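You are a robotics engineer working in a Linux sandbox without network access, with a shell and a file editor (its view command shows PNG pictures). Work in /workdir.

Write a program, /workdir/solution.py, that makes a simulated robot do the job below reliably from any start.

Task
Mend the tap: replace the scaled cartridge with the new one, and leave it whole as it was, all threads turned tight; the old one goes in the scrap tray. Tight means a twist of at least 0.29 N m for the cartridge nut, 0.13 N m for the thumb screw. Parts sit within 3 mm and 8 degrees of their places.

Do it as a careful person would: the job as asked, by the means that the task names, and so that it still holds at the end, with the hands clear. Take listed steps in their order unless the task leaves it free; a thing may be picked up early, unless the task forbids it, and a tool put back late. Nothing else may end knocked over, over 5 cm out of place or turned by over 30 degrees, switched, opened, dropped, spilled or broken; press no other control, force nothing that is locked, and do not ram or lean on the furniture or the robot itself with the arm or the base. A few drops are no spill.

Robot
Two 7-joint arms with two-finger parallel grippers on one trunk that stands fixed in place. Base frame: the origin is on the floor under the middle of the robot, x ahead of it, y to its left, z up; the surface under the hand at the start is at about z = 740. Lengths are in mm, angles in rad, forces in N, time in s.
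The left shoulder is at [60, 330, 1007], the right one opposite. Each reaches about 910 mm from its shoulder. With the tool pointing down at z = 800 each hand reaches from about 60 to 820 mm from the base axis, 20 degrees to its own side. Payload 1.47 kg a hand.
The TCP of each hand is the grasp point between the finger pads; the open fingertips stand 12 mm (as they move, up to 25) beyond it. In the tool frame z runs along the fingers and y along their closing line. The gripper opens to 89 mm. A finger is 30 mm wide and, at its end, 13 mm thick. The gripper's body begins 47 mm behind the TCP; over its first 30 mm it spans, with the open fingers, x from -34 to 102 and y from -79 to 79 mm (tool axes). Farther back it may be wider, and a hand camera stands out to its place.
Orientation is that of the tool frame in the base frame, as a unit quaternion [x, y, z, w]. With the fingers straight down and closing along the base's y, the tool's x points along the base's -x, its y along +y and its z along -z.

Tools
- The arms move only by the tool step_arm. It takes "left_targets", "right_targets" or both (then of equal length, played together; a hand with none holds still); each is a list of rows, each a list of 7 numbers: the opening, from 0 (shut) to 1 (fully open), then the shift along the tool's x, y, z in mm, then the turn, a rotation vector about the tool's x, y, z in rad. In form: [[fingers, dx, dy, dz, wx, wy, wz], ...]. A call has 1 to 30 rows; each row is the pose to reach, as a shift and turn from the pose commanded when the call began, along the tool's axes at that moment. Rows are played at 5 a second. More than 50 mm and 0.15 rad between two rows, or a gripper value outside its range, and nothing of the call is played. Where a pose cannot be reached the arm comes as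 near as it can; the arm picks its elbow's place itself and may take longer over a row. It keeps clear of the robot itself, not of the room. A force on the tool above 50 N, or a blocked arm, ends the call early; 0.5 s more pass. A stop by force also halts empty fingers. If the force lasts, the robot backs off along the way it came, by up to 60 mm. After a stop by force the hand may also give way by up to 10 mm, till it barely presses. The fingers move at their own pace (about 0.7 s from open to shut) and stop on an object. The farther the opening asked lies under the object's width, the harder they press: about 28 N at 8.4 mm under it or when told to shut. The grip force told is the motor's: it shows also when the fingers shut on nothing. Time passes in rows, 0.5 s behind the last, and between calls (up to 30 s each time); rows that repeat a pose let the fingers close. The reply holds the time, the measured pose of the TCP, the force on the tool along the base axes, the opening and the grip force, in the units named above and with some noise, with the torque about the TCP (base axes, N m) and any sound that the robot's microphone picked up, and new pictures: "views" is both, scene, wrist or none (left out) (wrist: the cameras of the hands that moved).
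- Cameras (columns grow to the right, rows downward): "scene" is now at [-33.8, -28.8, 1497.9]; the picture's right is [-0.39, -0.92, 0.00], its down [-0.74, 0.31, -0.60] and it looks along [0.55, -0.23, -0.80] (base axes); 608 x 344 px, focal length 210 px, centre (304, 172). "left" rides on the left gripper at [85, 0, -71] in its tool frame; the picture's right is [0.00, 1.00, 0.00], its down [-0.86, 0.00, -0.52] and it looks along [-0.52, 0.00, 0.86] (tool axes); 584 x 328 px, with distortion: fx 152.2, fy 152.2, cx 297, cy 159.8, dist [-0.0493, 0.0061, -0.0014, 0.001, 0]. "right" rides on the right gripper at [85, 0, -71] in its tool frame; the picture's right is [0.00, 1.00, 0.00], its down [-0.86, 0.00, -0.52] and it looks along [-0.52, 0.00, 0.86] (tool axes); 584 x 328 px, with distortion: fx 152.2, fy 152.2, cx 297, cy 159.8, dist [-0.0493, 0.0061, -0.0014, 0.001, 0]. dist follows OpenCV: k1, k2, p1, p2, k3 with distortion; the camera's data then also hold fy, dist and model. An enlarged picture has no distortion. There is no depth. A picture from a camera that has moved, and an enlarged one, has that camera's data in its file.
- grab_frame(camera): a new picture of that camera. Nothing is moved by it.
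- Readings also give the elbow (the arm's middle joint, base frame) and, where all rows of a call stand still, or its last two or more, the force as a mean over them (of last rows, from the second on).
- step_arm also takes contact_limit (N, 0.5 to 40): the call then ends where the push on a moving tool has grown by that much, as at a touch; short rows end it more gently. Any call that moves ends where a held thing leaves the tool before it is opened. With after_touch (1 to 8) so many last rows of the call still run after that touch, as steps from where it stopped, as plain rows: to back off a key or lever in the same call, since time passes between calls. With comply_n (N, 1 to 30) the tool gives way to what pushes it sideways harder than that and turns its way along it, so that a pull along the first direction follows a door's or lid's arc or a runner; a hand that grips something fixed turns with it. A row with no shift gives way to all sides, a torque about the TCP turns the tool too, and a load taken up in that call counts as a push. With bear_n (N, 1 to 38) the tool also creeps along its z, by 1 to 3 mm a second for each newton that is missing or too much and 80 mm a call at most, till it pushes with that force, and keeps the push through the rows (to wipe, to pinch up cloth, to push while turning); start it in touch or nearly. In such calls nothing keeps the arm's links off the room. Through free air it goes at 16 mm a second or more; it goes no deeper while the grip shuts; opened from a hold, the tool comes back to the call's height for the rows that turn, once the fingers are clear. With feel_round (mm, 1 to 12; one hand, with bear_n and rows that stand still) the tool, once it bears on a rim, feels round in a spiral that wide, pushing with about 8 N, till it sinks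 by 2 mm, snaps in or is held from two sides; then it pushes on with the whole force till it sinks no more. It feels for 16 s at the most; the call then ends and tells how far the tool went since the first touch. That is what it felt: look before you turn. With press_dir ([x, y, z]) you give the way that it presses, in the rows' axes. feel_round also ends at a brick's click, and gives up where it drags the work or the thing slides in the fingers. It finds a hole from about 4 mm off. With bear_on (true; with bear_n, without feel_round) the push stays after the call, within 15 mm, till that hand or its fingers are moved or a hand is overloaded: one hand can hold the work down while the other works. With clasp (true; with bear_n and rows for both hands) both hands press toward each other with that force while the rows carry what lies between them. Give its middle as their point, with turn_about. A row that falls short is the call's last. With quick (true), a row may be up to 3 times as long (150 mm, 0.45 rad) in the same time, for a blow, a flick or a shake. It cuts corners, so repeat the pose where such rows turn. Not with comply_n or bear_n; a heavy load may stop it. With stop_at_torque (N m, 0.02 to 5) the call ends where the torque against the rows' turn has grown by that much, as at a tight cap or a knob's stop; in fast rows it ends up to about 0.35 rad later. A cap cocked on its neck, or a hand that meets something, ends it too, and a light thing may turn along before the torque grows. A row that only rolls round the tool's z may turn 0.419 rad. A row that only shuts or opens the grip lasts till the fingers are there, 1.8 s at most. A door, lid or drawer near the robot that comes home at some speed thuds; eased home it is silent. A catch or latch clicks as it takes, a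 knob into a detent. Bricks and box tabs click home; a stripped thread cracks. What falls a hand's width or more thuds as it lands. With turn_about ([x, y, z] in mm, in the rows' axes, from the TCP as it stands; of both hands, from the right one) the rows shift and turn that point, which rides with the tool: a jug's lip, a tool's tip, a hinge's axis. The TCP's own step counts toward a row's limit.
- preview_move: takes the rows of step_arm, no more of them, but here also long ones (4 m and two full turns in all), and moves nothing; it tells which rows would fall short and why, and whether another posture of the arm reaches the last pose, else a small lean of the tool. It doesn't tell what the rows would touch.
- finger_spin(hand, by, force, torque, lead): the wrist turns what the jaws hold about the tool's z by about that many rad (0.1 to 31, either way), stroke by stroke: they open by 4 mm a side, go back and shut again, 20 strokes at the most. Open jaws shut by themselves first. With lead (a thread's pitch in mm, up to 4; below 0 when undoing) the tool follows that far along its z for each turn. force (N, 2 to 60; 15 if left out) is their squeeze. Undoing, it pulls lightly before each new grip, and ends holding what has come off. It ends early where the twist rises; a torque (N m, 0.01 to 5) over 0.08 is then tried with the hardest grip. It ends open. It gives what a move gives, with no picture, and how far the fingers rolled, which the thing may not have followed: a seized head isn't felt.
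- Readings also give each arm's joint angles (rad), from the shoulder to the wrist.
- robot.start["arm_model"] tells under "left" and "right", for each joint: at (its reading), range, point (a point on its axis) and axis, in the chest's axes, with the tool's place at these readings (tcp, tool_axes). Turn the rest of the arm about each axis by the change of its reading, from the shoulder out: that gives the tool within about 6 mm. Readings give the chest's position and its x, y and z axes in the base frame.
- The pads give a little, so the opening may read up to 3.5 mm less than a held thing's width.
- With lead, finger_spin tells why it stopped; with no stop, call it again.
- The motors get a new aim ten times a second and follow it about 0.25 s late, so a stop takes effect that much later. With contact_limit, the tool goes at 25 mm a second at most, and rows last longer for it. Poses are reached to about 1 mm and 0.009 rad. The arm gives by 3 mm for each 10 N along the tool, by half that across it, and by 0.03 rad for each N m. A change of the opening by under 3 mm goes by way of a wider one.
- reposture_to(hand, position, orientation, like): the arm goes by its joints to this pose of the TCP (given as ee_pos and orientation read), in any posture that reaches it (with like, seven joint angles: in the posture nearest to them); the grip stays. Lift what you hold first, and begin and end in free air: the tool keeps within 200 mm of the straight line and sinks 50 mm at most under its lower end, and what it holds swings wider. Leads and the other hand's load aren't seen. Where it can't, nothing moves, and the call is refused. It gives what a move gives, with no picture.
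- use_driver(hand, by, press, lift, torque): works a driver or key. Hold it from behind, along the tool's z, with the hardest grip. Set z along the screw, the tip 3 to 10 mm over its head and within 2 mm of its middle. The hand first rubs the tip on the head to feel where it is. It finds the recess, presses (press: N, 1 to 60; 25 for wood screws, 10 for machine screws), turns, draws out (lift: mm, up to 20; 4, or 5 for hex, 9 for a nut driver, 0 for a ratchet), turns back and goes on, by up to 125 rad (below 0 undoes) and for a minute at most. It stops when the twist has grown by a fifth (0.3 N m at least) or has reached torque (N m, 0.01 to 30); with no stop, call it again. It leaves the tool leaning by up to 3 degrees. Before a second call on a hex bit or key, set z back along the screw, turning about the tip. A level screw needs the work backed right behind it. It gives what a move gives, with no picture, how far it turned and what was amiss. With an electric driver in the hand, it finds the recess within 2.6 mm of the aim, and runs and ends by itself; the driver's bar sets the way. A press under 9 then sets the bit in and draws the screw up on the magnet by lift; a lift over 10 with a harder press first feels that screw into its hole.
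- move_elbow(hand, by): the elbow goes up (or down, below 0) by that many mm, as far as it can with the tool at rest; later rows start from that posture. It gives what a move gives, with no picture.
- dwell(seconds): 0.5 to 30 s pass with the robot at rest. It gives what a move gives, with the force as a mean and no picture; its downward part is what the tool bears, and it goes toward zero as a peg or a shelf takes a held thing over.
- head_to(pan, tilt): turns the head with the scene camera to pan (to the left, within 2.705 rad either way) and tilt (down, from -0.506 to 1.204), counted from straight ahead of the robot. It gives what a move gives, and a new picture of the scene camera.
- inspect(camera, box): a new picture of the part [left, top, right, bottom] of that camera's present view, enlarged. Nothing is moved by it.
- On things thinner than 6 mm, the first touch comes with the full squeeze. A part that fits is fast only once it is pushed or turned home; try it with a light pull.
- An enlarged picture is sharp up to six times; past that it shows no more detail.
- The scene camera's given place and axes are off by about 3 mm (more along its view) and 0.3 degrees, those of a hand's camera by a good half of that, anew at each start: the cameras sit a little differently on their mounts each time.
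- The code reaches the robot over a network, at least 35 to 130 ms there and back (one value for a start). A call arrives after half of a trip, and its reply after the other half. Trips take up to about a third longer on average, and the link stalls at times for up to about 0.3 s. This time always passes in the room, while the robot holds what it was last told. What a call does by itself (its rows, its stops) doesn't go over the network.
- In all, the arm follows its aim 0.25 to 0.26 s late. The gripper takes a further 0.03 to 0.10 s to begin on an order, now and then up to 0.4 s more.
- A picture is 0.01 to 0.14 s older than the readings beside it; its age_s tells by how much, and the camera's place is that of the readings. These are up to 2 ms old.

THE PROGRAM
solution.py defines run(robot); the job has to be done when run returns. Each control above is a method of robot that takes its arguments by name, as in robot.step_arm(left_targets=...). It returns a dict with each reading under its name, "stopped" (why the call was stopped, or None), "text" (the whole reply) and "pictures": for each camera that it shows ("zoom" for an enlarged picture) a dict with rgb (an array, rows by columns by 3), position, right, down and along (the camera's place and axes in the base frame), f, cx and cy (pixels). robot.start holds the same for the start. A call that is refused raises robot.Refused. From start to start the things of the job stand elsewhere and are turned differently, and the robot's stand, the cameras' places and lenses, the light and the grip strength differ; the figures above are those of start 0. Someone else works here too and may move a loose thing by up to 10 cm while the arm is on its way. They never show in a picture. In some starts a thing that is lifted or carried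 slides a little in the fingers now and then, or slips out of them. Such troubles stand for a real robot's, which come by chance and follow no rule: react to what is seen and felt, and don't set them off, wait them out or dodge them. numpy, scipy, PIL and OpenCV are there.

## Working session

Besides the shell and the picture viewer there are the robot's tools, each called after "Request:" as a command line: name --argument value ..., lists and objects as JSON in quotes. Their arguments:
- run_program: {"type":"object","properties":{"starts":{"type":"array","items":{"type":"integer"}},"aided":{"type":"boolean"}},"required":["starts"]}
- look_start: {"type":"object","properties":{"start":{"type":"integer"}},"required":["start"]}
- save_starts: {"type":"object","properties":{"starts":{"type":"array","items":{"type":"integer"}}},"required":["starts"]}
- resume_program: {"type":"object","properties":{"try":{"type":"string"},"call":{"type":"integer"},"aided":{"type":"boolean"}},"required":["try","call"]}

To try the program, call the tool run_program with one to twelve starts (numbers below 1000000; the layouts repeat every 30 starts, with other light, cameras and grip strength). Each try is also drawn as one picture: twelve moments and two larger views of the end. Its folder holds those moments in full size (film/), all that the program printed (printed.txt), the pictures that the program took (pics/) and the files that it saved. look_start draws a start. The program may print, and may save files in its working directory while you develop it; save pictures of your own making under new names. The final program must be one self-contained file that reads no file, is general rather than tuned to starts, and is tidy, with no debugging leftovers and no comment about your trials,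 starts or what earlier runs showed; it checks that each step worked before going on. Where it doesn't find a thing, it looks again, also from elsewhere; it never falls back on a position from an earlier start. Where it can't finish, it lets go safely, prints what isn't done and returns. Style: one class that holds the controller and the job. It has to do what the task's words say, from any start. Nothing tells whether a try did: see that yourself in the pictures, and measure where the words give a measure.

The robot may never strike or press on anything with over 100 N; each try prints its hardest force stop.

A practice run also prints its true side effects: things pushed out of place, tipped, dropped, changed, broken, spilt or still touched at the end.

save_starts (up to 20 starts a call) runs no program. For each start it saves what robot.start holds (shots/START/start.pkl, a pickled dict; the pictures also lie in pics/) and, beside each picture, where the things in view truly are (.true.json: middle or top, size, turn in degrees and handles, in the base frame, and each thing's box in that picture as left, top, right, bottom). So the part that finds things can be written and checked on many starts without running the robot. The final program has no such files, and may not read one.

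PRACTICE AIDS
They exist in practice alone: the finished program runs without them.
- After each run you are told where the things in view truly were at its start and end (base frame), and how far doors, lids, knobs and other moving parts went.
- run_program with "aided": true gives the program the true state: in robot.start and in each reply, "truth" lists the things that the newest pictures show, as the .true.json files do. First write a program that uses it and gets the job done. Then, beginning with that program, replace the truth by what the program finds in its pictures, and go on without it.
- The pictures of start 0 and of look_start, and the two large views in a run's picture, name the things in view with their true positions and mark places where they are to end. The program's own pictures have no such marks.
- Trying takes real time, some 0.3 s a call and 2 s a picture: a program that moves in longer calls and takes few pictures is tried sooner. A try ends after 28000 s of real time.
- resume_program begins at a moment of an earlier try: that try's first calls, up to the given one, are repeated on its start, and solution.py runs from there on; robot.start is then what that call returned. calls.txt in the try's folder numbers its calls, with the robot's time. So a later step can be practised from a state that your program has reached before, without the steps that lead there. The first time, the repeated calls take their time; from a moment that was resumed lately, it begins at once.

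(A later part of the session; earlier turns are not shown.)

View /workdir/pics/a.png

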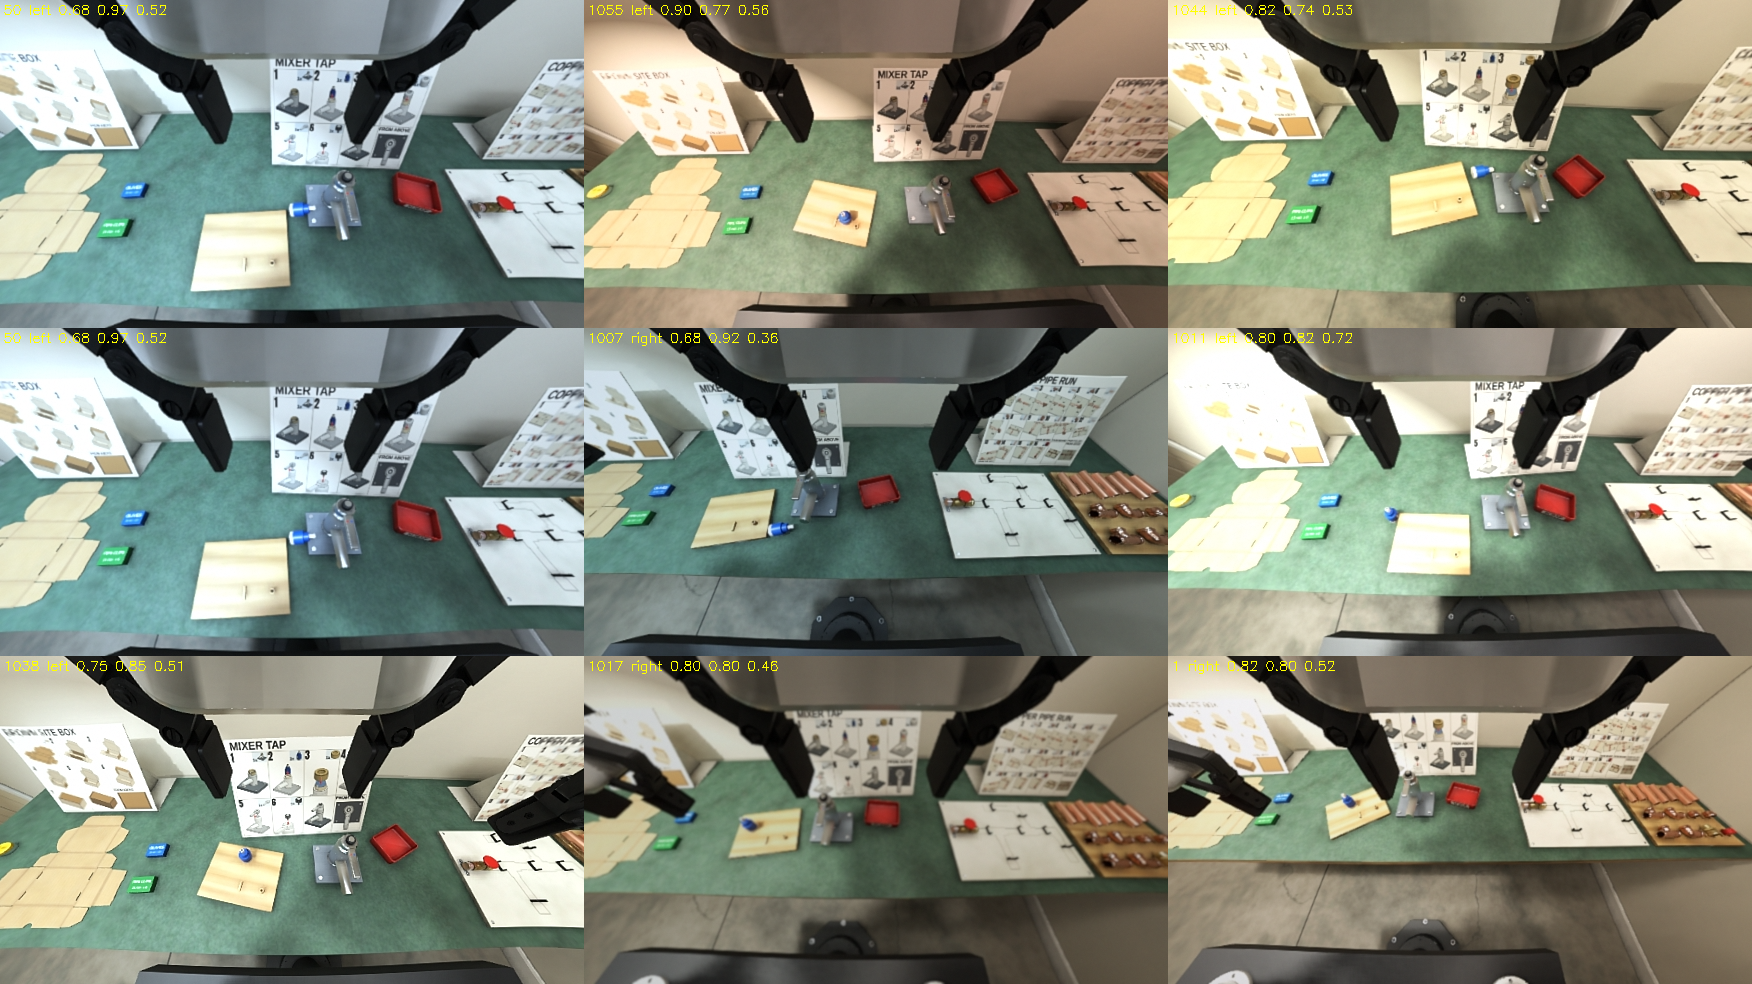

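```bash
cd /workdir && wc -l src/*.py && cat src/10_head.py src/20_shapes.py
```

```text
  127 src/10_head.py
  175 src/20_shapes.py
  340 src/30_vision.py
 1012 src/40_job.py
 1654 total
"""Replace the cartridge of a mixer tap, with two arms and their hand cameras.

Lengths are in mm and angles in rad. A pose is a pair (origin, axes). Each thing has its origin in
the middle of its underside, z up its axis and x toward its key, arm or spout. A stance is a pose of
the hand as six numbers: position, tilt about the base's x and y, and a yaw that counts whole turns.
"""
from contextlib import suppress
from functools import lru_cache
from types import SimpleNamespace

import cv2
import numpy as np
from scipy.optimize import least_squares
from scipy.spatial.transform import Rotation

PI = np.pi
UP = np.array([0.0, 0.0, 1.0])
FINGERS_DOWN = np.diag([-1.0, 1.0, -1.0])
FACING = np.diag([1.0, -1.0, -1.0])
FULL_OPENING = 88.7


# ---------------------------------------------------------------- geometry

def turn(vector):
    return Rotation.from_rotvec(vector).as_matrix()


def turn_y(angle):
    return turn([0, angle, 0])


def turn_z(angle):
    return turn([0, 0, angle])


def turn_of(axes):
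    return Rotation.from_matrix(axes).as_rotvec()


def wrap(angle):
    return (angle + PI) % (2 * PI) - PI


def at(point, z):
    return np.array([point[0], point[1], z], float)


def level(angle):
    return np.array([np.cos(angle), np.sin(angle), 0.0])


def bearing(vector):
    return float(np.arctan2(vector[1], vector[0]))


def apart(a, b):
    """The distance of two points as seen from above."""
    return float(np.hypot(a[0] - b[0], a[1] - b[1]))


def place(pose, points):
    return np.asarray(points, float) @ pose[1].T + pose[0]


def local(pose, points):
    return (np.asarray(points, float) - pose[0]) @ pose[1]


def chain(outer, inner):
    return place(outer, inner[0]), outer[1] @ inner[1]


def inverse(pose):
    return -pose[0] @ pose[1], pose[1].T


def raised(pose, height):
    return pose[0] + UP * height, pose[1]


def spun(pose, angle):
    return pose[0], pose[1] @ turn_z(angle)


def lean(pose):
    """The angle between a thing's axis and the vertical."""
    return float(np.arccos(np.clip(pose[1][2, 2], -1, 1)))


def tilt_to(direction):
    """The least turn that takes the vertical to a direction."""
    axis = np.cross(UP, direction)
    return axis / max(np.linalg.norm(axis), 1e-9) * np.arccos(np.clip(direction[2], -1, 1))


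def righted(pose):
    return pose[0], turn(-tilt_to(pose[1][:, 2])) @ pose[1]


def pose_of(stance):
    return stance[:3].copy(), turn(at(stance[3:5], 0)) @ turn_z(stance[5]) @ FINGERS_DOWN


def stance_of(pose, near_yaw):
    tilt = tilt_to(-pose[1][:, 2])
    yaw = bearing(-(turn(-tilt) @ pose[1])[:, 0])
    return np.array([*pose[0], *tilt[:2], near_yaw + wrap(yaw - near_yaw)])


def between(start, end, stride):
    """Stances from one to another within the limits of a row; a long way begins and ends gently."""
    change = end - start
    shift, tilt = np.linalg.norm(change[:3]), np.linalg.norm(change[3:5])
    count = max(shift / stride, tilt / 0.1, 1.0)
    rolling = apart(start, end) < 0.01 and tilt < 1e-4 and shift < 6
    count = int(np.ceil(max(count, abs(change[5]) / 0.41 if rolling else np.hypot(tilt, change[5]) / 0.14)))
    steps = np.r_[0.5, np.ones(max(count - 1, 1)), 0.5, 0.2] if shift > 25 and stride > 10 else np.ones(count)
    return [start + change * share for share in np.cumsum(steps) / steps.sum()]


def tip_depth(opening):
    """How far the fingertips stand beyond the TCP."""
    return float(np.interp(opening, [0, 11, 22, 31, 40, 49, 58, 71, FULL_OPENING],
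                           [24.5, 25.3, 25.2, 24.9, 24.2, 23.2, 21.6, 18.5, 12.3]))


# ---------------------------------------------------------------- shapes

def grid_on(low, high, spacing):
    """Points on the faces of a block."""
    lines = [np.linspace(a, b, max(2, int(np.ceil((b - a) / spacing)) + 1)) for a, b in zip(low, high)]
    points = np.stack(np.meshgrid(*lines), -1).reshape(-1, 3)
    return points[np.any(np.isclose(points, low) | np.isclose(points, high), axis=1)]


def circle(radius, z, spacing, least):
    angles = np.linspace(0, 2 * PI, max(least, int(2 * PI * radius / spacing)), endpoint=False)
    return np.array([level(angle) * radius + UP * z for angle in angles])


def shape(drums=(), blocks=(), rings=(), lines=(), spots=(), spacing=1.5, footprint=None, dullness=1.0):
    """Sample the edges and the coloured surfaces of a thing.

    drums: (radius, low, high, colour), about the axis; blocks: (low corner, high corner, colour);
    rings: (x, y, z, radius); lines: (from, to); spots: (radius, z, colour), on level faces;
    footprint: a block that has the green mat about it; dullness: by how much its edges are fainter than most.
    """
    points, tangents, patches = [], [], []
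    for x, y, z, radius in rings:
        ring = circle(radius, 0, spacing, 12)
        points += list(ring + [x, y, z])
        tangents += list(np.cross(UP, ring) / radius)
    for start, end in np.array(lines, float).reshape(-1, 2, 3):
        length = np.linalg.norm(end - start)
        count = max(2, int(length / spacing))
        points += [start + (end - start) * (i + 0.5) / count for i in range(count)]
        tangents += [(end - start) / length] * count
    for radius, low, high, colour in drums:
        heights = np.linspace(low, high, max(3, int((high - low) / 4) + 2))[1:-1]
        patches += [(circle(radius, z, 4, 8), colour) for z in heights]
    for low, high, colour in blocks:
        faces = grid_on(low, high, min(3 * spacing, np.sort(np.subtract(high, low))[1] / 3))
        patches.append((faces[np.sum(np.isclose(faces, low) | np.isclose(faces, high), axis=1) == 1], colour))
    patches += [(circle(radius, z, 4, 8), colour) for radius, z, colour in spots]
    skin = [(point, colour) for patch, colour in patches if colour for point in patch]
    points, surround = np.array(points), np.zeros((0, 3))
    if footprint:
        surround = grid_on(at(footprint[0], 0) - [9, 9, 1], at(footprint[1], 0) + [9, 9, 1], 12)
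        surround = surround[(surround[:, 2] > 0) & np.any(np.abs(surround - np.clip(surround, *footprint)) > 8, axis=1)] - UP
    middle = (points.min(0) + points.max(0)) / 2
    extremes = [*points, *(corner for block in blocks for corner in block[:2])]
    return SimpleNamespace(
        drums=[drum[:3] for drum in drums], blocks=[block[:2] for block in blocks], spacing=spacing,
        points=points, tangents=np.array(tangents), middle=middle, size=np.linalg.norm(extremes - middle, axis=1).max(),
        skin=np.array([point for point, _ in skin]).reshape(-1, 3), colours=np.array([colour for _, colour in skin]),
        surround=surround, dullness=dullness)


def rims(*pairs):
    return [(0, 0, z, radius) for radius, z in pairs]


def outline(low, high, z):
    corners = [(low[0], low[1], z), (high[0], low[1], z), (high[0], high[1], z), (low[0], high[1], z)]
    return [(corners[i - 1], corners[i]) for i in range(4)]


def frame(low, high):
    uprights = [((x, y, low[2]), (x, y, high[2])) for x in (low[0], high[0]) for y in (low[1], high[1])]
    return outline(low, high, low[2]) + outline(low, high, high[2]) + uprights


STEM = (-4.4, -4.4, 51.0), (4.4, 4.4, 66.0)
KEY = (17.0, -2.5, 18.0), (19.8, 2.5, 33.0)
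LEVER_ARM = (19.0, -8.4, 9.0), (87.0, 8.4, 15.7)
LEVER_HOLE = (-4.8, -4.8), (4.8, 4.8)
LEVER_DOTS = [(33.9, y, 15.8, 2.0) for y in (-4.0, 4.0)]
PLATE = (-44.6, -69.6, 0.0), (74.5, 69.6, 15.0)
BOLTS = np.array([(x, y, 18.3) for x in (-31.4, 60.7) for y in (-56.0, 56.0)])
BOARD = (-110.0, -85.0, 0.0), (110.0, 85.0, 13.0)
TRAY = (-58.5, -48.5, 0.0), (58.5, 48.5, 30.0)
LEAFLET = (-3.0, -210.0, 0.0), (0.0, 210.0, 297.0)
LEAFLET_LEAN = 0.47
SOCKET_ON_BOARD = np.array([72.0, -37.6, 14.0])
SCREW_IN_SOCKET = 2.0


def cartridge(body, trim, dullness):
    return shape(drums=[(17.0, 0.0, 7.0, trim), (17.0, 7.0, 37.3, body), (12.0, 37.3, 51.0, body)],
                 blocks=[(*STEM, trim), (*KEY, None)], lines=frame(*STEM),
                 rings=rims((17.0, 0.5), (17.0, 7.0), (16.8, 37.2), (12.0, 37.3), (11.7, 50.8), (2.6, 66.0)),
                 spots=[(14.5, 37.3, body), (9.0, 51.0, body)], dullness=dullness)


def tray():
    (x0, y0, _), (x1, y1, top) = TRAY
    walls = [((x0, y0, 0), (x1, y1, 4)), ((x0, y0, 0), (x0 + 2, y1, top)), ((x1 - 2, y0, 0), (x1, y1, top)),
             ((x0, y0, 0), (x1, y0 + 2, top)), ((x0, y1 - 2, 0), (x1, y1, top))]
    return shape(blocks=[(*wall, "red") for wall in walls], lines=outline(*TRAY, top) + outline(*TRAY, 0),
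                 spacing=4.0)


SHAPES = {
    "screw": shape(drums=[(2.5, 0.0, 13.3, None), (11.0, 13.3, 23.0, "dark"), (9.5, 23.0, 25.0, None)],
                   rings=rims((2.5, 0.0), (11.0, 13.4), (11.0, 22.9), (7.0, 25.0)),
                   spots=[(4.0, 25.0, "pale"), (8.5, 25.0, "dark"), (7.0, 13.3, "dark")], spacing=1.0),
    "lever": shape(drums=[(20.9, 0.0, 14.1, None), (18.5, 14.1, 17.0, None)], blocks=[(*LEVER_ARM, "metal")],
                   rings=rims((20.9, 0.0), (20.9, 14.1), (18.5, 17.0)) + LEVER_DOTS,
                   lines=outline(*LEVER_HOLE, 17.0) + outline(*LEVER_HOLE, 0.0) + frame(*LEVER_ARM),
                   spots=[(14.0, 17.0, "metal"), (14.0, 0.0, "metal")]),
    "dome": shape(drums=[(25.0, 0.0, 29.6, None), (20.3, 29.6, 34.2, None), (13.0, 34.2, 35.6, None)],
                  rings=rims((25.0, 0.0), (23.3, 0.0), (25.0, 29.6), (20.3, 34.2), (12.8, 35.6)),
                  spots=[(16.5, 35.2, "metal")]),
    "nut": shape(drums=[(22.7, 0.0, 21.0, None), (21.7, 21.0, 22.0, None)],
                 rings=rims((22.7, 0.2), (20.0, 0.0), (22.7, 21.0), (21.7, 22.0), (12.6, 22.0)),
                 spots=[(15.5, 22.0, "brass"), (19.0, 22.0, "brass")]),
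    "new": cartridge("blue", "pale", 1.15),
    "old": cartridge("brass", "brass", 1.35),
    "socket": shape(drums=[(6.2, 0.0, 14.6, None)], rings=rims((6.2, 0.0), (6.2, 14.6), (3.2, 14.6)), spacing=0.7),
    "board": shape(blocks=[(*BOARD, "wood")], lines=frame(*BOARD), spacing=6.0, footprint=BOARD),
    "tray": tray(),
    "leaflet": shape(blocks=[(*LEAFLET, "pale")], lines=frame(*LEAFLET), spacing=10.0),
    "body": shape(drums=[(25.0, 15.0, 88.0, None), (20.0, 88.0, 101.0, None)],
                  blocks=[(*PLATE, "metal"), ((0, -13, 35), (115, 13, 90), None)],
                  rings=[(*bolt, 5.6) for bolt in BOLTS], lines=frame(*PLATE), spacing=2.5, footprint=PLATE),
}
STEM_SHAPE = shape(blocks=[(*STEM, None)], lines=frame(*STEM), spacing=0.7)
KEY_SHAPE = shape(blocks=[(*KEY, "pale")], lines=frame(*KEY), spacing=0.7)
TOP_MARKS = {"lever": shape(rings=LEVER_DOTS, spacing=0.7), "dome": shape(rings=rims((12.8, 35.6))),
             "nut": shape(rings=rims((12.6, 22.0)))}


def distance_to(solid, points):
    """How far points, in the thing's axes, lie outside it; below 0 within."""
    gaps = [np.stack([np.hypot(points[:, 0], points[:, 1]) - radius,
                      np.maximum(low - points[:, 2], points[:, 2] - high)], 1) for radius, low, high in solid.drums]
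    gaps += [np.maximum(np.subtract(low, points), np.subtract(points, high)) for low, high in solid.blocks]
    return np.min([np.linalg.norm(np.maximum(gap, 0), axis=1) + np.minimum(gap.max(1), 0) for gap in gaps], axis=0)


def finger_blocks(opening):
    """The fingers and their links as blocks in tool axes."""
    half, tip, blocks = opening / 2, tip_depth(opening), []
    for near, far, low, high in ((half, half + 14, tip - 45, tip), (half + 2, half + 22, tip - 45, tip - 14),
                                 (half + 2, half + 34, -75, tip - 32)):
        blocks += [((-15, near, low), (15, far, high)), ((-15, -far, low), (15, -near, high))]
    return blocks


@lru_cache(maxsize=None)
def hand_points(opening):
    """Points on the fingers, the gripper's body, the camera and the wrist, in tool axes."""
    bulk = [((-34, -45, -100), (34, 45, -47)), ((0, -35, -110), (102, 35, -50)), ((-48, -48, -250), (48, 48, -100))]
    return np.concatenate([grid_on(*block, 7.5) for block in finger_blocks(opening)]
                          + [grid_on(*block, 16) for block in bulk])


def resting(name, point, axes):
    """The pose of a thing, turned to these axes, that rests on a level surface with its middle over a point."""
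    solid = SHAPES[name]
    return at(point - axes[:, 2] * solid.middle[2], point[2] - (solid.points @ axes[2]).min()), axes


def ways_to_rest(name, point):
    """A thing's poses at a point: standing, leaning, lying and upside down, each turned all ways."""
    if name in ("board", "tray"):
        turns = [turn_z(yaw) for yaw in np.arange(0, PI, 0.1)]
    elif name == "lever":
        turns = [turn_z(yaw) @ turn_y(dip) @ turn([roll, 0, 0]) for yaw in np.arange(40) * PI / 20
                 for roll, dip in ((0, 0.1), (PI / 2, 0.14), (-PI / 2, 0.14), (PI, 0))]
    else:
        turns = [np.eye(3), turn_z(PI / 4), turn_y(PI)]
        turns += [turn_z(yaw) @ turn_y(slant) for slant, count in ((0.5, 10), (1.05, 20), (PI / 2, 20), (2.3, 14))
                  for yaw in np.arange(count) * 2 * PI / count]
    return [resting(name, point, axes) for axes in turns]


def middle_of(name, pose):
    return place(pose, UP * SHAPES[name].middle[2])
```

```bash
cd /workdir && cat src/30_vision.py
```

```text
# ---------------------------------------------------------------- seeing

def lens_of(picture):
    return SimpleNamespace(focal=float(picture["f"]), centre=np.array([picture["cx"], picture["cy"]], float),
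                           dist=picture.get("dist"), size=np.array(picture["rgb"].shape[1::-1]))


def camera_axes(picture):
    return np.array([picture["right"], picture["down"], picture["along"]], float).T


def make_view(picture, tool, opening, mount):
    view = lens_of(picture)
    view.picture, view.tool, view.opening, view.maps = picture, tool, opening, {}
    view.tone = cv2.GaussianBlur(np.sqrt(picture["rgb"].astype(np.float32) / 255 + 0.01), (0, 0), 0.8)
    remount(view, mount)
    return view


def remount(view, mount):
    """Set the view's camera by its mount: its place on the tool, and the turn by which its given axes are off."""
    view.camera = place(view.tool, mount[:3]), turn(view.tool[1] @ mount[3:]) @ camera_axes(view.picture)


def project(view, points):
    inner = local(view.camera, points)
    flat = inner[..., :2] / np.maximum(inner[..., 2:], 1.0)
    if view.dist is not None:
        k1, k2, p1, p2 = view.dist[:4]
        x, y = np.clip(flat[..., 0], -3, 3), np.clip(flat[..., 1], -3, 3)
        square = x * x + y * y
        radial = 1 + k1 * square + k2 * square ** 2
        flat = np.stack([x * radial + 2 * p1 * x * y + p2 * (square + 2 * x * x),
                         y * radial + 2 * p2 * x * y + p1 * (square + 2 * y * y)], -1)
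    return flat * view.focal + view.centre


def pixel_size(view, point):
    return float(max(local(view.camera, point)[2], 20.0) / view.focal)


def inside(view, pixels, margin=2):
    return np.all((pixels >= margin) & (pixels < view.size - 1 - margin), axis=-1)


def lookup(image, pixels):
    grid = pixels.reshape(len(pixels), -1, 2).astype(np.float32)
    found = cv2.remap(image, grid, None, cv2.INTER_LINEAR, borderMode=cv2.BORDER_REPLICATE)
    return found.reshape(pixels.shape[:-1] + image.shape[2:])


def hidden(points, eye, drums, blocks, shrink=0.35):
    """Which points a solid hides from the eye."""
    result, points = np.zeros(len(points), bool), np.ascontiguousarray(points.T)
    rays = eye[:, None] - points
    rays[np.abs(rays) < 1e-9] = 1e-9
    a, b, c = ((one[:2] * other[:2]).sum(0) for one, other in ((rays, rays), (rays, points), (points, points)))
    for radius, low, high in drums:
        root = b * b - a * (c - (radius - shrink) ** 2)
        span = np.sqrt(np.maximum(root, 0))
        one, other = (low + shrink - points[2]) / rays[2], (high - shrink - points[2]) / rays[2]
        first = np.maximum((-b - span) / a, np.minimum(one, other))
        last = np.minimum((-b + span) / a, np.maximum(one, other))
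        result |= (root > 0) & (np.maximum(first, 0) < np.minimum(last, 1))
    if len(blocks):
        low, high = np.transpose(blocks, (1, 2, 0))[..., None]
        one, other = (low + shrink - points[:, None]) / rays[:, None], (high - shrink - points[:, None]) / rays[:, None]
        first, last = np.minimum(one, other).max(0), np.maximum(one, other).min(0)
        result |= np.any(np.maximum(first, 0) < np.minimum(last, 1), axis=0)
    return result


def unhidden(points, eye, things):
    """Which points none of the things, (shape, pose) pairs, hides from the eye."""
    seen, rays = np.ones(len(points), bool), points - eye
    for solid, pose in things:
        toward = place(pose, solid.middle) - eye
        shares = np.clip(rays @ toward / np.sum(rays * rays, axis=1), 0, 1)
        near = seen & (np.linalg.norm(rays * shares[:, None] - toward, axis=1) < solid.size)
        if near.any():
            seen[near] = ~hidden(local(pose, points[near]), local(pose, eye), solid.drums, solid.blocks)
    return seen


def in_sight(view, points, things=()):
    """Which points are in the picture and behind neither the gripper nor any of the things."""
    eye, gripper = view.camera[0], finger_blocks(view.opening) + [((-34, -45, -200), (45, 45, -47))]
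    return (inside(view, project(view, points)) & (local(view.camera, points)[:, 2] > 10) & unhidden(points, eye, things)
            & ~hidden(local(view.tool, points), local(view.tool, eye), (), gripper, -0.8))


def contour(view, solid, pose, others=()):
    """The edge points of a thing that the view shows, in the thing's axes, with their normals in the picture."""
    points, tangents = [solid.points], [solid.tangents]
    eye = local(pose, view.camera[0])
    for radius, low, high in solid.drums:
        if high - low >= 5 and np.hypot(*eye[:2]) > radius:
            heights = np.arange(low + solid.spacing / 2, high, solid.spacing)
            for side in (-1, 1):
                foot = level(bearing(eye) + side * np.arccos(radius / np.hypot(*eye[:2]))) * radius
                points.append(foot + heights[:, None] * UP)
                tangents.append(np.tile(UP, (len(heights), 1)))
    points, tangents = np.concatenate(points), np.concatenate(tangents)
    along = project(view, place(pose, points + tangents * 0.5)) - project(view, place(pose, points))
    length = np.linalg.norm(along, axis=1)
    seen = in_sight(view, place(pose, points), [(solid, pose), *others])
    seen &= length > 0.12 / pixel_size(view, pose[0])
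    return points[seen], along[seen][:, ::-1] * [-1, 1] / length[seen, None]


def nearest_edges(view, pixels, normals, reach):
    """Search along each normal; gives the offset of the likeliest edge in pixels and its strength (0 to 1)."""
    steps = np.arange(-np.ceil(reach) - 1.5, np.ceil(reach) + 1.6, 0.5)
    line = pixels[:, None] + normals[:, None] * steps[:, None]
    aside = normals[:, None, ::-1] * [1.2, -1.2]
    profile = (lookup(view.tone, line) + lookup(view.tone, line + aside) + lookup(view.tone, line - aside)) / 3
    slope = np.linalg.norm(profile[:, 2:] - profile[:, :-2], axis=2)
    before, middle, after, steps = slope[:, :-2], slope[:, 1:-1], slope[:, 2:], steps[2:-2]
    strength = np.where((middle >= before) & (middle > after), middle ** 2 / (middle ** 2 + 0.025 ** 2), 0)
    best = np.argmax(strength * np.exp(-0.5 * (steps / (0.6 * reach)) ** 2), axis=1)
    chosen = np.arange(len(best)), best
    curve = np.minimum(before[chosen] - 2 * middle[chosen] + after[chosen], -1e-6)
    return steps[best] + np.clip(0.25 * (before[chosen] - after[chosen]) / curve, -0.25, 0.25), strength[chosen]


def colour_map(view, colour):
    """How well each pixel fits a colour, from 0 to 1."""
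    if colour not in view.maps:
        rgb = cv2.GaussianBlur(view.picture["rgb"].astype(np.float32) / 255, (0, 0), 1.0)
        hue, saturation, value = cv2.split(cv2.cvtColor(rgb, cv2.COLOR_RGB2HSV))

        def band(x, *corners):
            return np.interp(x, corners, [0, 1, 1, 0]).astype(np.float32)

        green = band(hue, 70, 90, 170, 185) * band(saturation, 0.07, 0.12, 0.38, 0.48) * band(value, 0.06, 0.12, 2, 3)
        pale = band(saturation, -1, 0, 0.25, 0.4) * (1 - green)
        view.maps.update(
            green=green, metal=pale, pale=pale * band(value, 0.12, 0.25, 2, 3),
            blue=band(hue, 200, 212, 240, 255) * band(saturation, 0.32, 0.52, 2, 3),
            brass=band(hue, 12, 24, 65, 85) * band(saturation, 0.15, 0.27, 2, 3),
            wood=band(hue, 15, 25, 70, 85) * band(saturation, 0.03, 0.1, 0.6, 0.7) * band(value, 0.4, 0.55, 2, 3),
            red=band((hue + 180) % 360, 160, 170, 190, 198) * band(saturation, 0.45, 0.6, 2, 3),
            dark=band(value, -1, 0, 0.2, 0.34) * (1 - 0.7 * green))
    return view.maps[colour]


def edge_maps(view, spread):
    """For eight directions of the normal: how clear an edge lies within spread pixels."""
    if spread not in view.maps:
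        tone = cv2.GaussianBlur(view.tone, (0, 0), 0.3 + 0.25 * spread)
        dx, dy = cv2.Sobel(tone, -1, 1, 0, scale=0.125), cv2.Sobel(tone, -1, 0, 1, scale=0.125)
        xx, xy, yy = (dx * dx).sum(2), (dx * dy).sum(2), (dy * dy).sum(2)
        clear = (xx + yy) / (xx + yy + (0.022 / (1 + 0.15 * spread)) ** 2)
        disc = cv2.getStructuringElement(cv2.MORPH_ELLIPSE, (spread // 2 * 2 + 1,) * 2)
        maps = []
        for a in np.arange(8) * PI / 8:
            share = (xx * np.cos(a) ** 2 + xy * np.sin(2 * a) + yy * np.sin(a) ** 2) / (xx + yy + 1e-9)
            maps.append(cv2.dilate((clear * share ** 4).astype(np.float32), disc))
        view.maps[spread] = np.array(maps) - 0.5 * np.mean(maps, 0)
    return view.maps[spread]


def likeness(view, solid, pose, shifts, spread, others=(), most=160):
    """How well the picture shows the thing at each shift of the pose: (by its edges, by its colours)."""
    def sum_at(images, layers, points):
        inner = local(view.camera, points).T.astype(np.float32)[:, None] + inner_shifts[:, :, None]
        scale = np.float32(view.focal) / np.maximum(inner[2], 1)
        x, y = (np.floor(inner[i] * scale + np.float32(view.centre[i] + 0.5)).astype(np.int32) for i in (0, 1))
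        width, height = view.size
        seen = (x > 1) & (x < width - 2) & (y > 1) & (y < height - 2)
        return (images.take(((layers * height + y) * width + x) * seen) * seen).sum(1)

    inner_shifts = (shifts @ view.camera[1]).T.astype(np.float32)
    points, normals = contour(view, solid, pose, others)
    some = slice(None, None, len(points) // most + 1)
    directions = np.rint(np.arctan2(normals[some, 1], normals[some, 0]) / (PI / 8)).astype(int) % 8
    by_edges = sum_at(edge_maps(view, spread), directions, place(pose, points[some])) / max(len(directions), 12)
    seen = np.flatnonzero(in_sight(view, place(pose, solid.skin), [(solid, pose), *others]))
    seen = seen[::len(seen) // (most // 2) + 1]
    if len(seen) < 4:
        return by_edges, np.full(len(shifts), 0.5)
    by_colours = sum(sum_at(colour_map(view, colour), 0, place(pose, solid.skin[seen[solid.colours[seen] == colour]]))
                     for colour in set(solid.colours[seen])) / max(len(seen), 12)
    if len(solid.surround):
        around = place(pose, solid.surround)
        around = around[unhidden(around, view.camera[0], [(solid, pose), *others])]
        by_colours *= np.minimum(1.3 * sum_at(colour_map(view, "green"), 0, around) / max(len(around), 12), 1) ** 2
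    return by_edges, by_colours


def sweep(views, solid, poses, shifts, others=(), count=3):
    """The likeliest few of the poses, each tried at all shifts."""
    step = np.sort(np.linalg.norm(shifts - shifts[0], axis=1))[1] if len(shifts) > 1 else 1.0
    spreads = [int(np.clip(step / pixel_size(view, poses[0][0]), 1, 9)) for view in views]
    ranked = []
    for pose in poses:
        by_edges, by_colours = np.sum([likeness(view, solid, pose, shifts, spread, others)
                                       for view, spread in zip(views, spreads)], axis=0)
        score = by_edges + 0.35 * by_colours
        for _ in range(count):
            best = np.argmax(score)
            ranked.append((score[best], (pose[0] + shifts[best], pose[1])))
            score[np.linalg.norm(shifts - shifts[best], axis=1) < 3.1 * step] = -1
    return [pose for _, pose in sorted(ranked, key=lambda entry: -entry[0])[:count]]


def level_grid(xs, ys, z=0.0):
    return np.stack(np.meshgrid(xs, ys, [z]), -1)[:, :, 0].astype(float)


def level_shifts(reach, step):
    line = np.arange(-(reach // step), reach // step + 1) * step
    shifts = level_grid(line, line).reshape(-1, 3)
    return shifts[np.linalg.norm(shifts, axis=1) <= reach + 1e-6]


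def space_shifts(reach, step):
    shifts = (np.arange(-reach, reach + 1, step)[:, None, None] * UP + level_shifts(reach, step)).reshape(-1, 3)
    return shifts[np.linalg.norm(shifts, axis=1) <= reach + step / 2]


def edge_equations(view, solid, pose, reach, others=()):
    """For each edge point: where it is, how its pixel follows a shift of it, how far off it is, and its weight."""
    points, normals = contour(view, solid, pose, others)
    if not len(points):
        return np.zeros((0, 3)), np.zeros((0, 3)), np.zeros(0), np.zeros(0)
    points = place(pose, points)
    pixels = project(view, points)
    reach = max(reach / pixel_size(view, pose[0]), 1.5)
    offsets, strength = nearest_edges(view, pixels, normals, reach)
    slopes = np.stack([np.sum((project(view, points + 0.1 * axis) - pixels) * normals, 1) * 10 for axis in np.eye(3)], 1)
    return points, slopes, offsets, strength / (1 + (offsets / (0.35 * reach)) ** 2) ** 2


def refine(views, solid, pose, freedom, others=(), axes=np.eye(3), reaches=(3, 2, 2, 1.2, 1.2, 0.8, 0.8)):
    """Draw a pose onto the edges. freedom: how far it may well shift along, and turn about, each of the axes.

    Gives the pose and a score from 0 to 1: the share of its edges that is there, less what its colours lack.
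    """
    pivot, gone = solid.points.mean(0), np.zeros(6)
    stiffness = np.diag(1 / np.maximum(np.array(freedom, float), 1e-4) ** 2)
    for reach in reaches:
        centre = place(pose, pivot)
        normal, pull = stiffness.copy(), -stiffness @ gone
        for view in views:
            points, slopes, offsets, weights = edge_equations(view, solid, pose, reach, others)
            rows = np.hstack([slopes @ axes, np.cross(points - centre, slopes) @ axes])
            normal += 0.25 * (rows.T * weights) @ rows
            pull += 0.25 * (rows.T * weights) @ offsets
        step = np.linalg.solve(normal, pull)
        gone += step
        turned = turn(axes @ step[3:]) @ pose[1]
        pose = centre + axes @ step[:3] - turned @ pivot, turned
    scores = []
    for view in views:
        weights = edge_equations(view, solid, pose, max(1.6, 3 * pixel_size(view, pose[0])), others)[3]
        by_colours = likeness(view, solid, pose, np.zeros((1, 3)), 1, others)[1][0]
        expected = max(len(weights), 0.6 * len(contour(view, solid, pose)[0]), 40)
        scores.append(solid.dullness * weights.sum() / expected * min(1.0, 0.4 + 0.8 * by_colours))
    return pose, float(np.mean(scores))


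def spot(views, solid, poses, shifts, freedom, others=(), axes=np.eye(3), count=3):
    """The best fit, with its score, among the poses and their shifts."""
    reach = max(3.0, 3 * pixel_size(views[0], poses[0][0]))
    reaches = reach * np.array([1, 0.7, 0.7, 0.4, 0.4, 0.27, 0.27])
    return max((refine(views, solid, pose, freedom, others, axes, reaches)
                for pose in sweep(views, solid, poses, shifts, others, count)), key=lambda fit: fit[1])


def spot_standing(view, solid, poses, shifts, others=(), count=3):
    """The best fit of a large thing on the table: a coarse sweep, then a fine one about each of its likeliest poses."""
    return max((spot([view], solid, [(origin, turn_z(angle) @ axes) for angle in np.arange(-2, 3) * 0.04],
                     level_shifts(12, 2), (10, 10, 0, 0, 0, 0.2), others, count=2)
                for origin, axes in sweep([view], solid, poses, shifts, others, count)), key=lambda fit: fit[1])


def spot_any_way(views, name, centre, others):
    """The best fit of a part that has its middle near a point, however it is turned; this takes two views."""
    def about(centre, turns):
        return [(centre - axes @ solid.middle, axes) for axes in turns]

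    def polish(pose, first_turn=np.eye(3)):
        turns = [pose[1] @ first_turn @ turn(nudge) for nudge in space_shifts(1, 1) * 5 / solid.size]
        pose = spot(views, solid, about(place(pose, solid.middle), turns), space_shifts(4.5, 1.5),
                    (5, 5, 5, 0.3, 0.3, 0.3), others, count=2)[0]
        return refine(views, solid, pose, (3, 3, 3, 0.2, 0.2, 0.2), others)

    def merit(fit):
        """The score, with a bonus where the marks on the part's top show as they should and a loss where not."""
        weights = np.concatenate([edge_equations(view, TOP_MARKS[name], fit[0], 1.6, [(solid, fit[0]), *others])[3]
                                  for view in views])
        return fit[1] + 0.5 * np.sum(weights - 0.33) / max(len(weights), 20)

    solid = SHAPES[name]
    poses = about(centre, [axes for _, axes in ways_to_rest(name, centre)])
    best = max(map(polish, sweep(views, solid, poses, space_shifts(15, 3), others, count=6)), key=lambda fit: fit[1])
    return max(best, polish(best[0], FACING), key=merit) if name in TOP_MARKS else best


def turn_to_key(views, pose, others):
    """Spin a cartridge's pose to its square stem and then to its key; the score tells how clear the key is."""
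    others = [(SHAPES["new"], spun(pose, PI + bearing(local(pose, views[-1].camera[0])))), *others]
    poses = [spun(pose, angle) for angle in np.arange(0, PI / 2, 0.08)]
    stem = spot(views[::-1], STEM_SHAPE, poses, np.zeros((1, 3)), (0.4, 0.4, 0.2, 0, 0, 0.1), others, count=4)[0]
    fits = []
    for quarter in range(4):
        turned = spun((pose[0], stem[1]), quarter * PI / 2)
        score = max(refine([view], KEY_SHAPE, turned, (0.5, 0.5, 0.5, 0, 0, 0), others, reaches=(1.5, 1))[1]
                    for view in views)
        fits.append((turned, score))
    return max(fits, key=lambda fit: fit[1])


def seen_from_above(view, image, grid):
    """An image of the view laid onto a level grid of points; zero where the view doesn't show them."""
    seen = in_sight(view, grid.reshape(-1, 3)).reshape(grid.shape[:2] + (1,) * (image.ndim - 2))
    return lookup(image, project(view, grid)) * seen


def changes(view, earlier, grid):
    """How much a view differs from an earlier one from the same place, from 0 to 1, on a level grid."""
    now, then = (seen_from_above(each, each.tone, grid) for each in (view, earlier))
    both = (now[..., 0] > 0) & (then[..., 0] > 0)
    gain = np.median(then[both] / now[both], axis=0)
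    return np.clip(np.linalg.norm(now * gain - then, axis=2) * both / 0.15 - 0.35, 0, 1).astype(np.float32)


def peaks(weights, grid, size, count):
    """The points of the grid about which the weights gather in patches of about that radius."""
    cells = size / apart(grid[0, 0], grid[0, 1])
    heap = cv2.GaussianBlur(weights, (0, 0), 0.5 * cells) - 0.8 * cv2.GaussianBlur(weights, (0, 0), 1.5 * cells)
    found = []
    while len(found) < count and heap.max() > 0.06:
        row, column = np.unravel_index(np.argmax(heap), heap.shape)
        found.append(grid[row, column])
        cv2.circle(heap, (int(column), int(row)), int(1.2 * cells) + 4, 0, -1)
    return found
```

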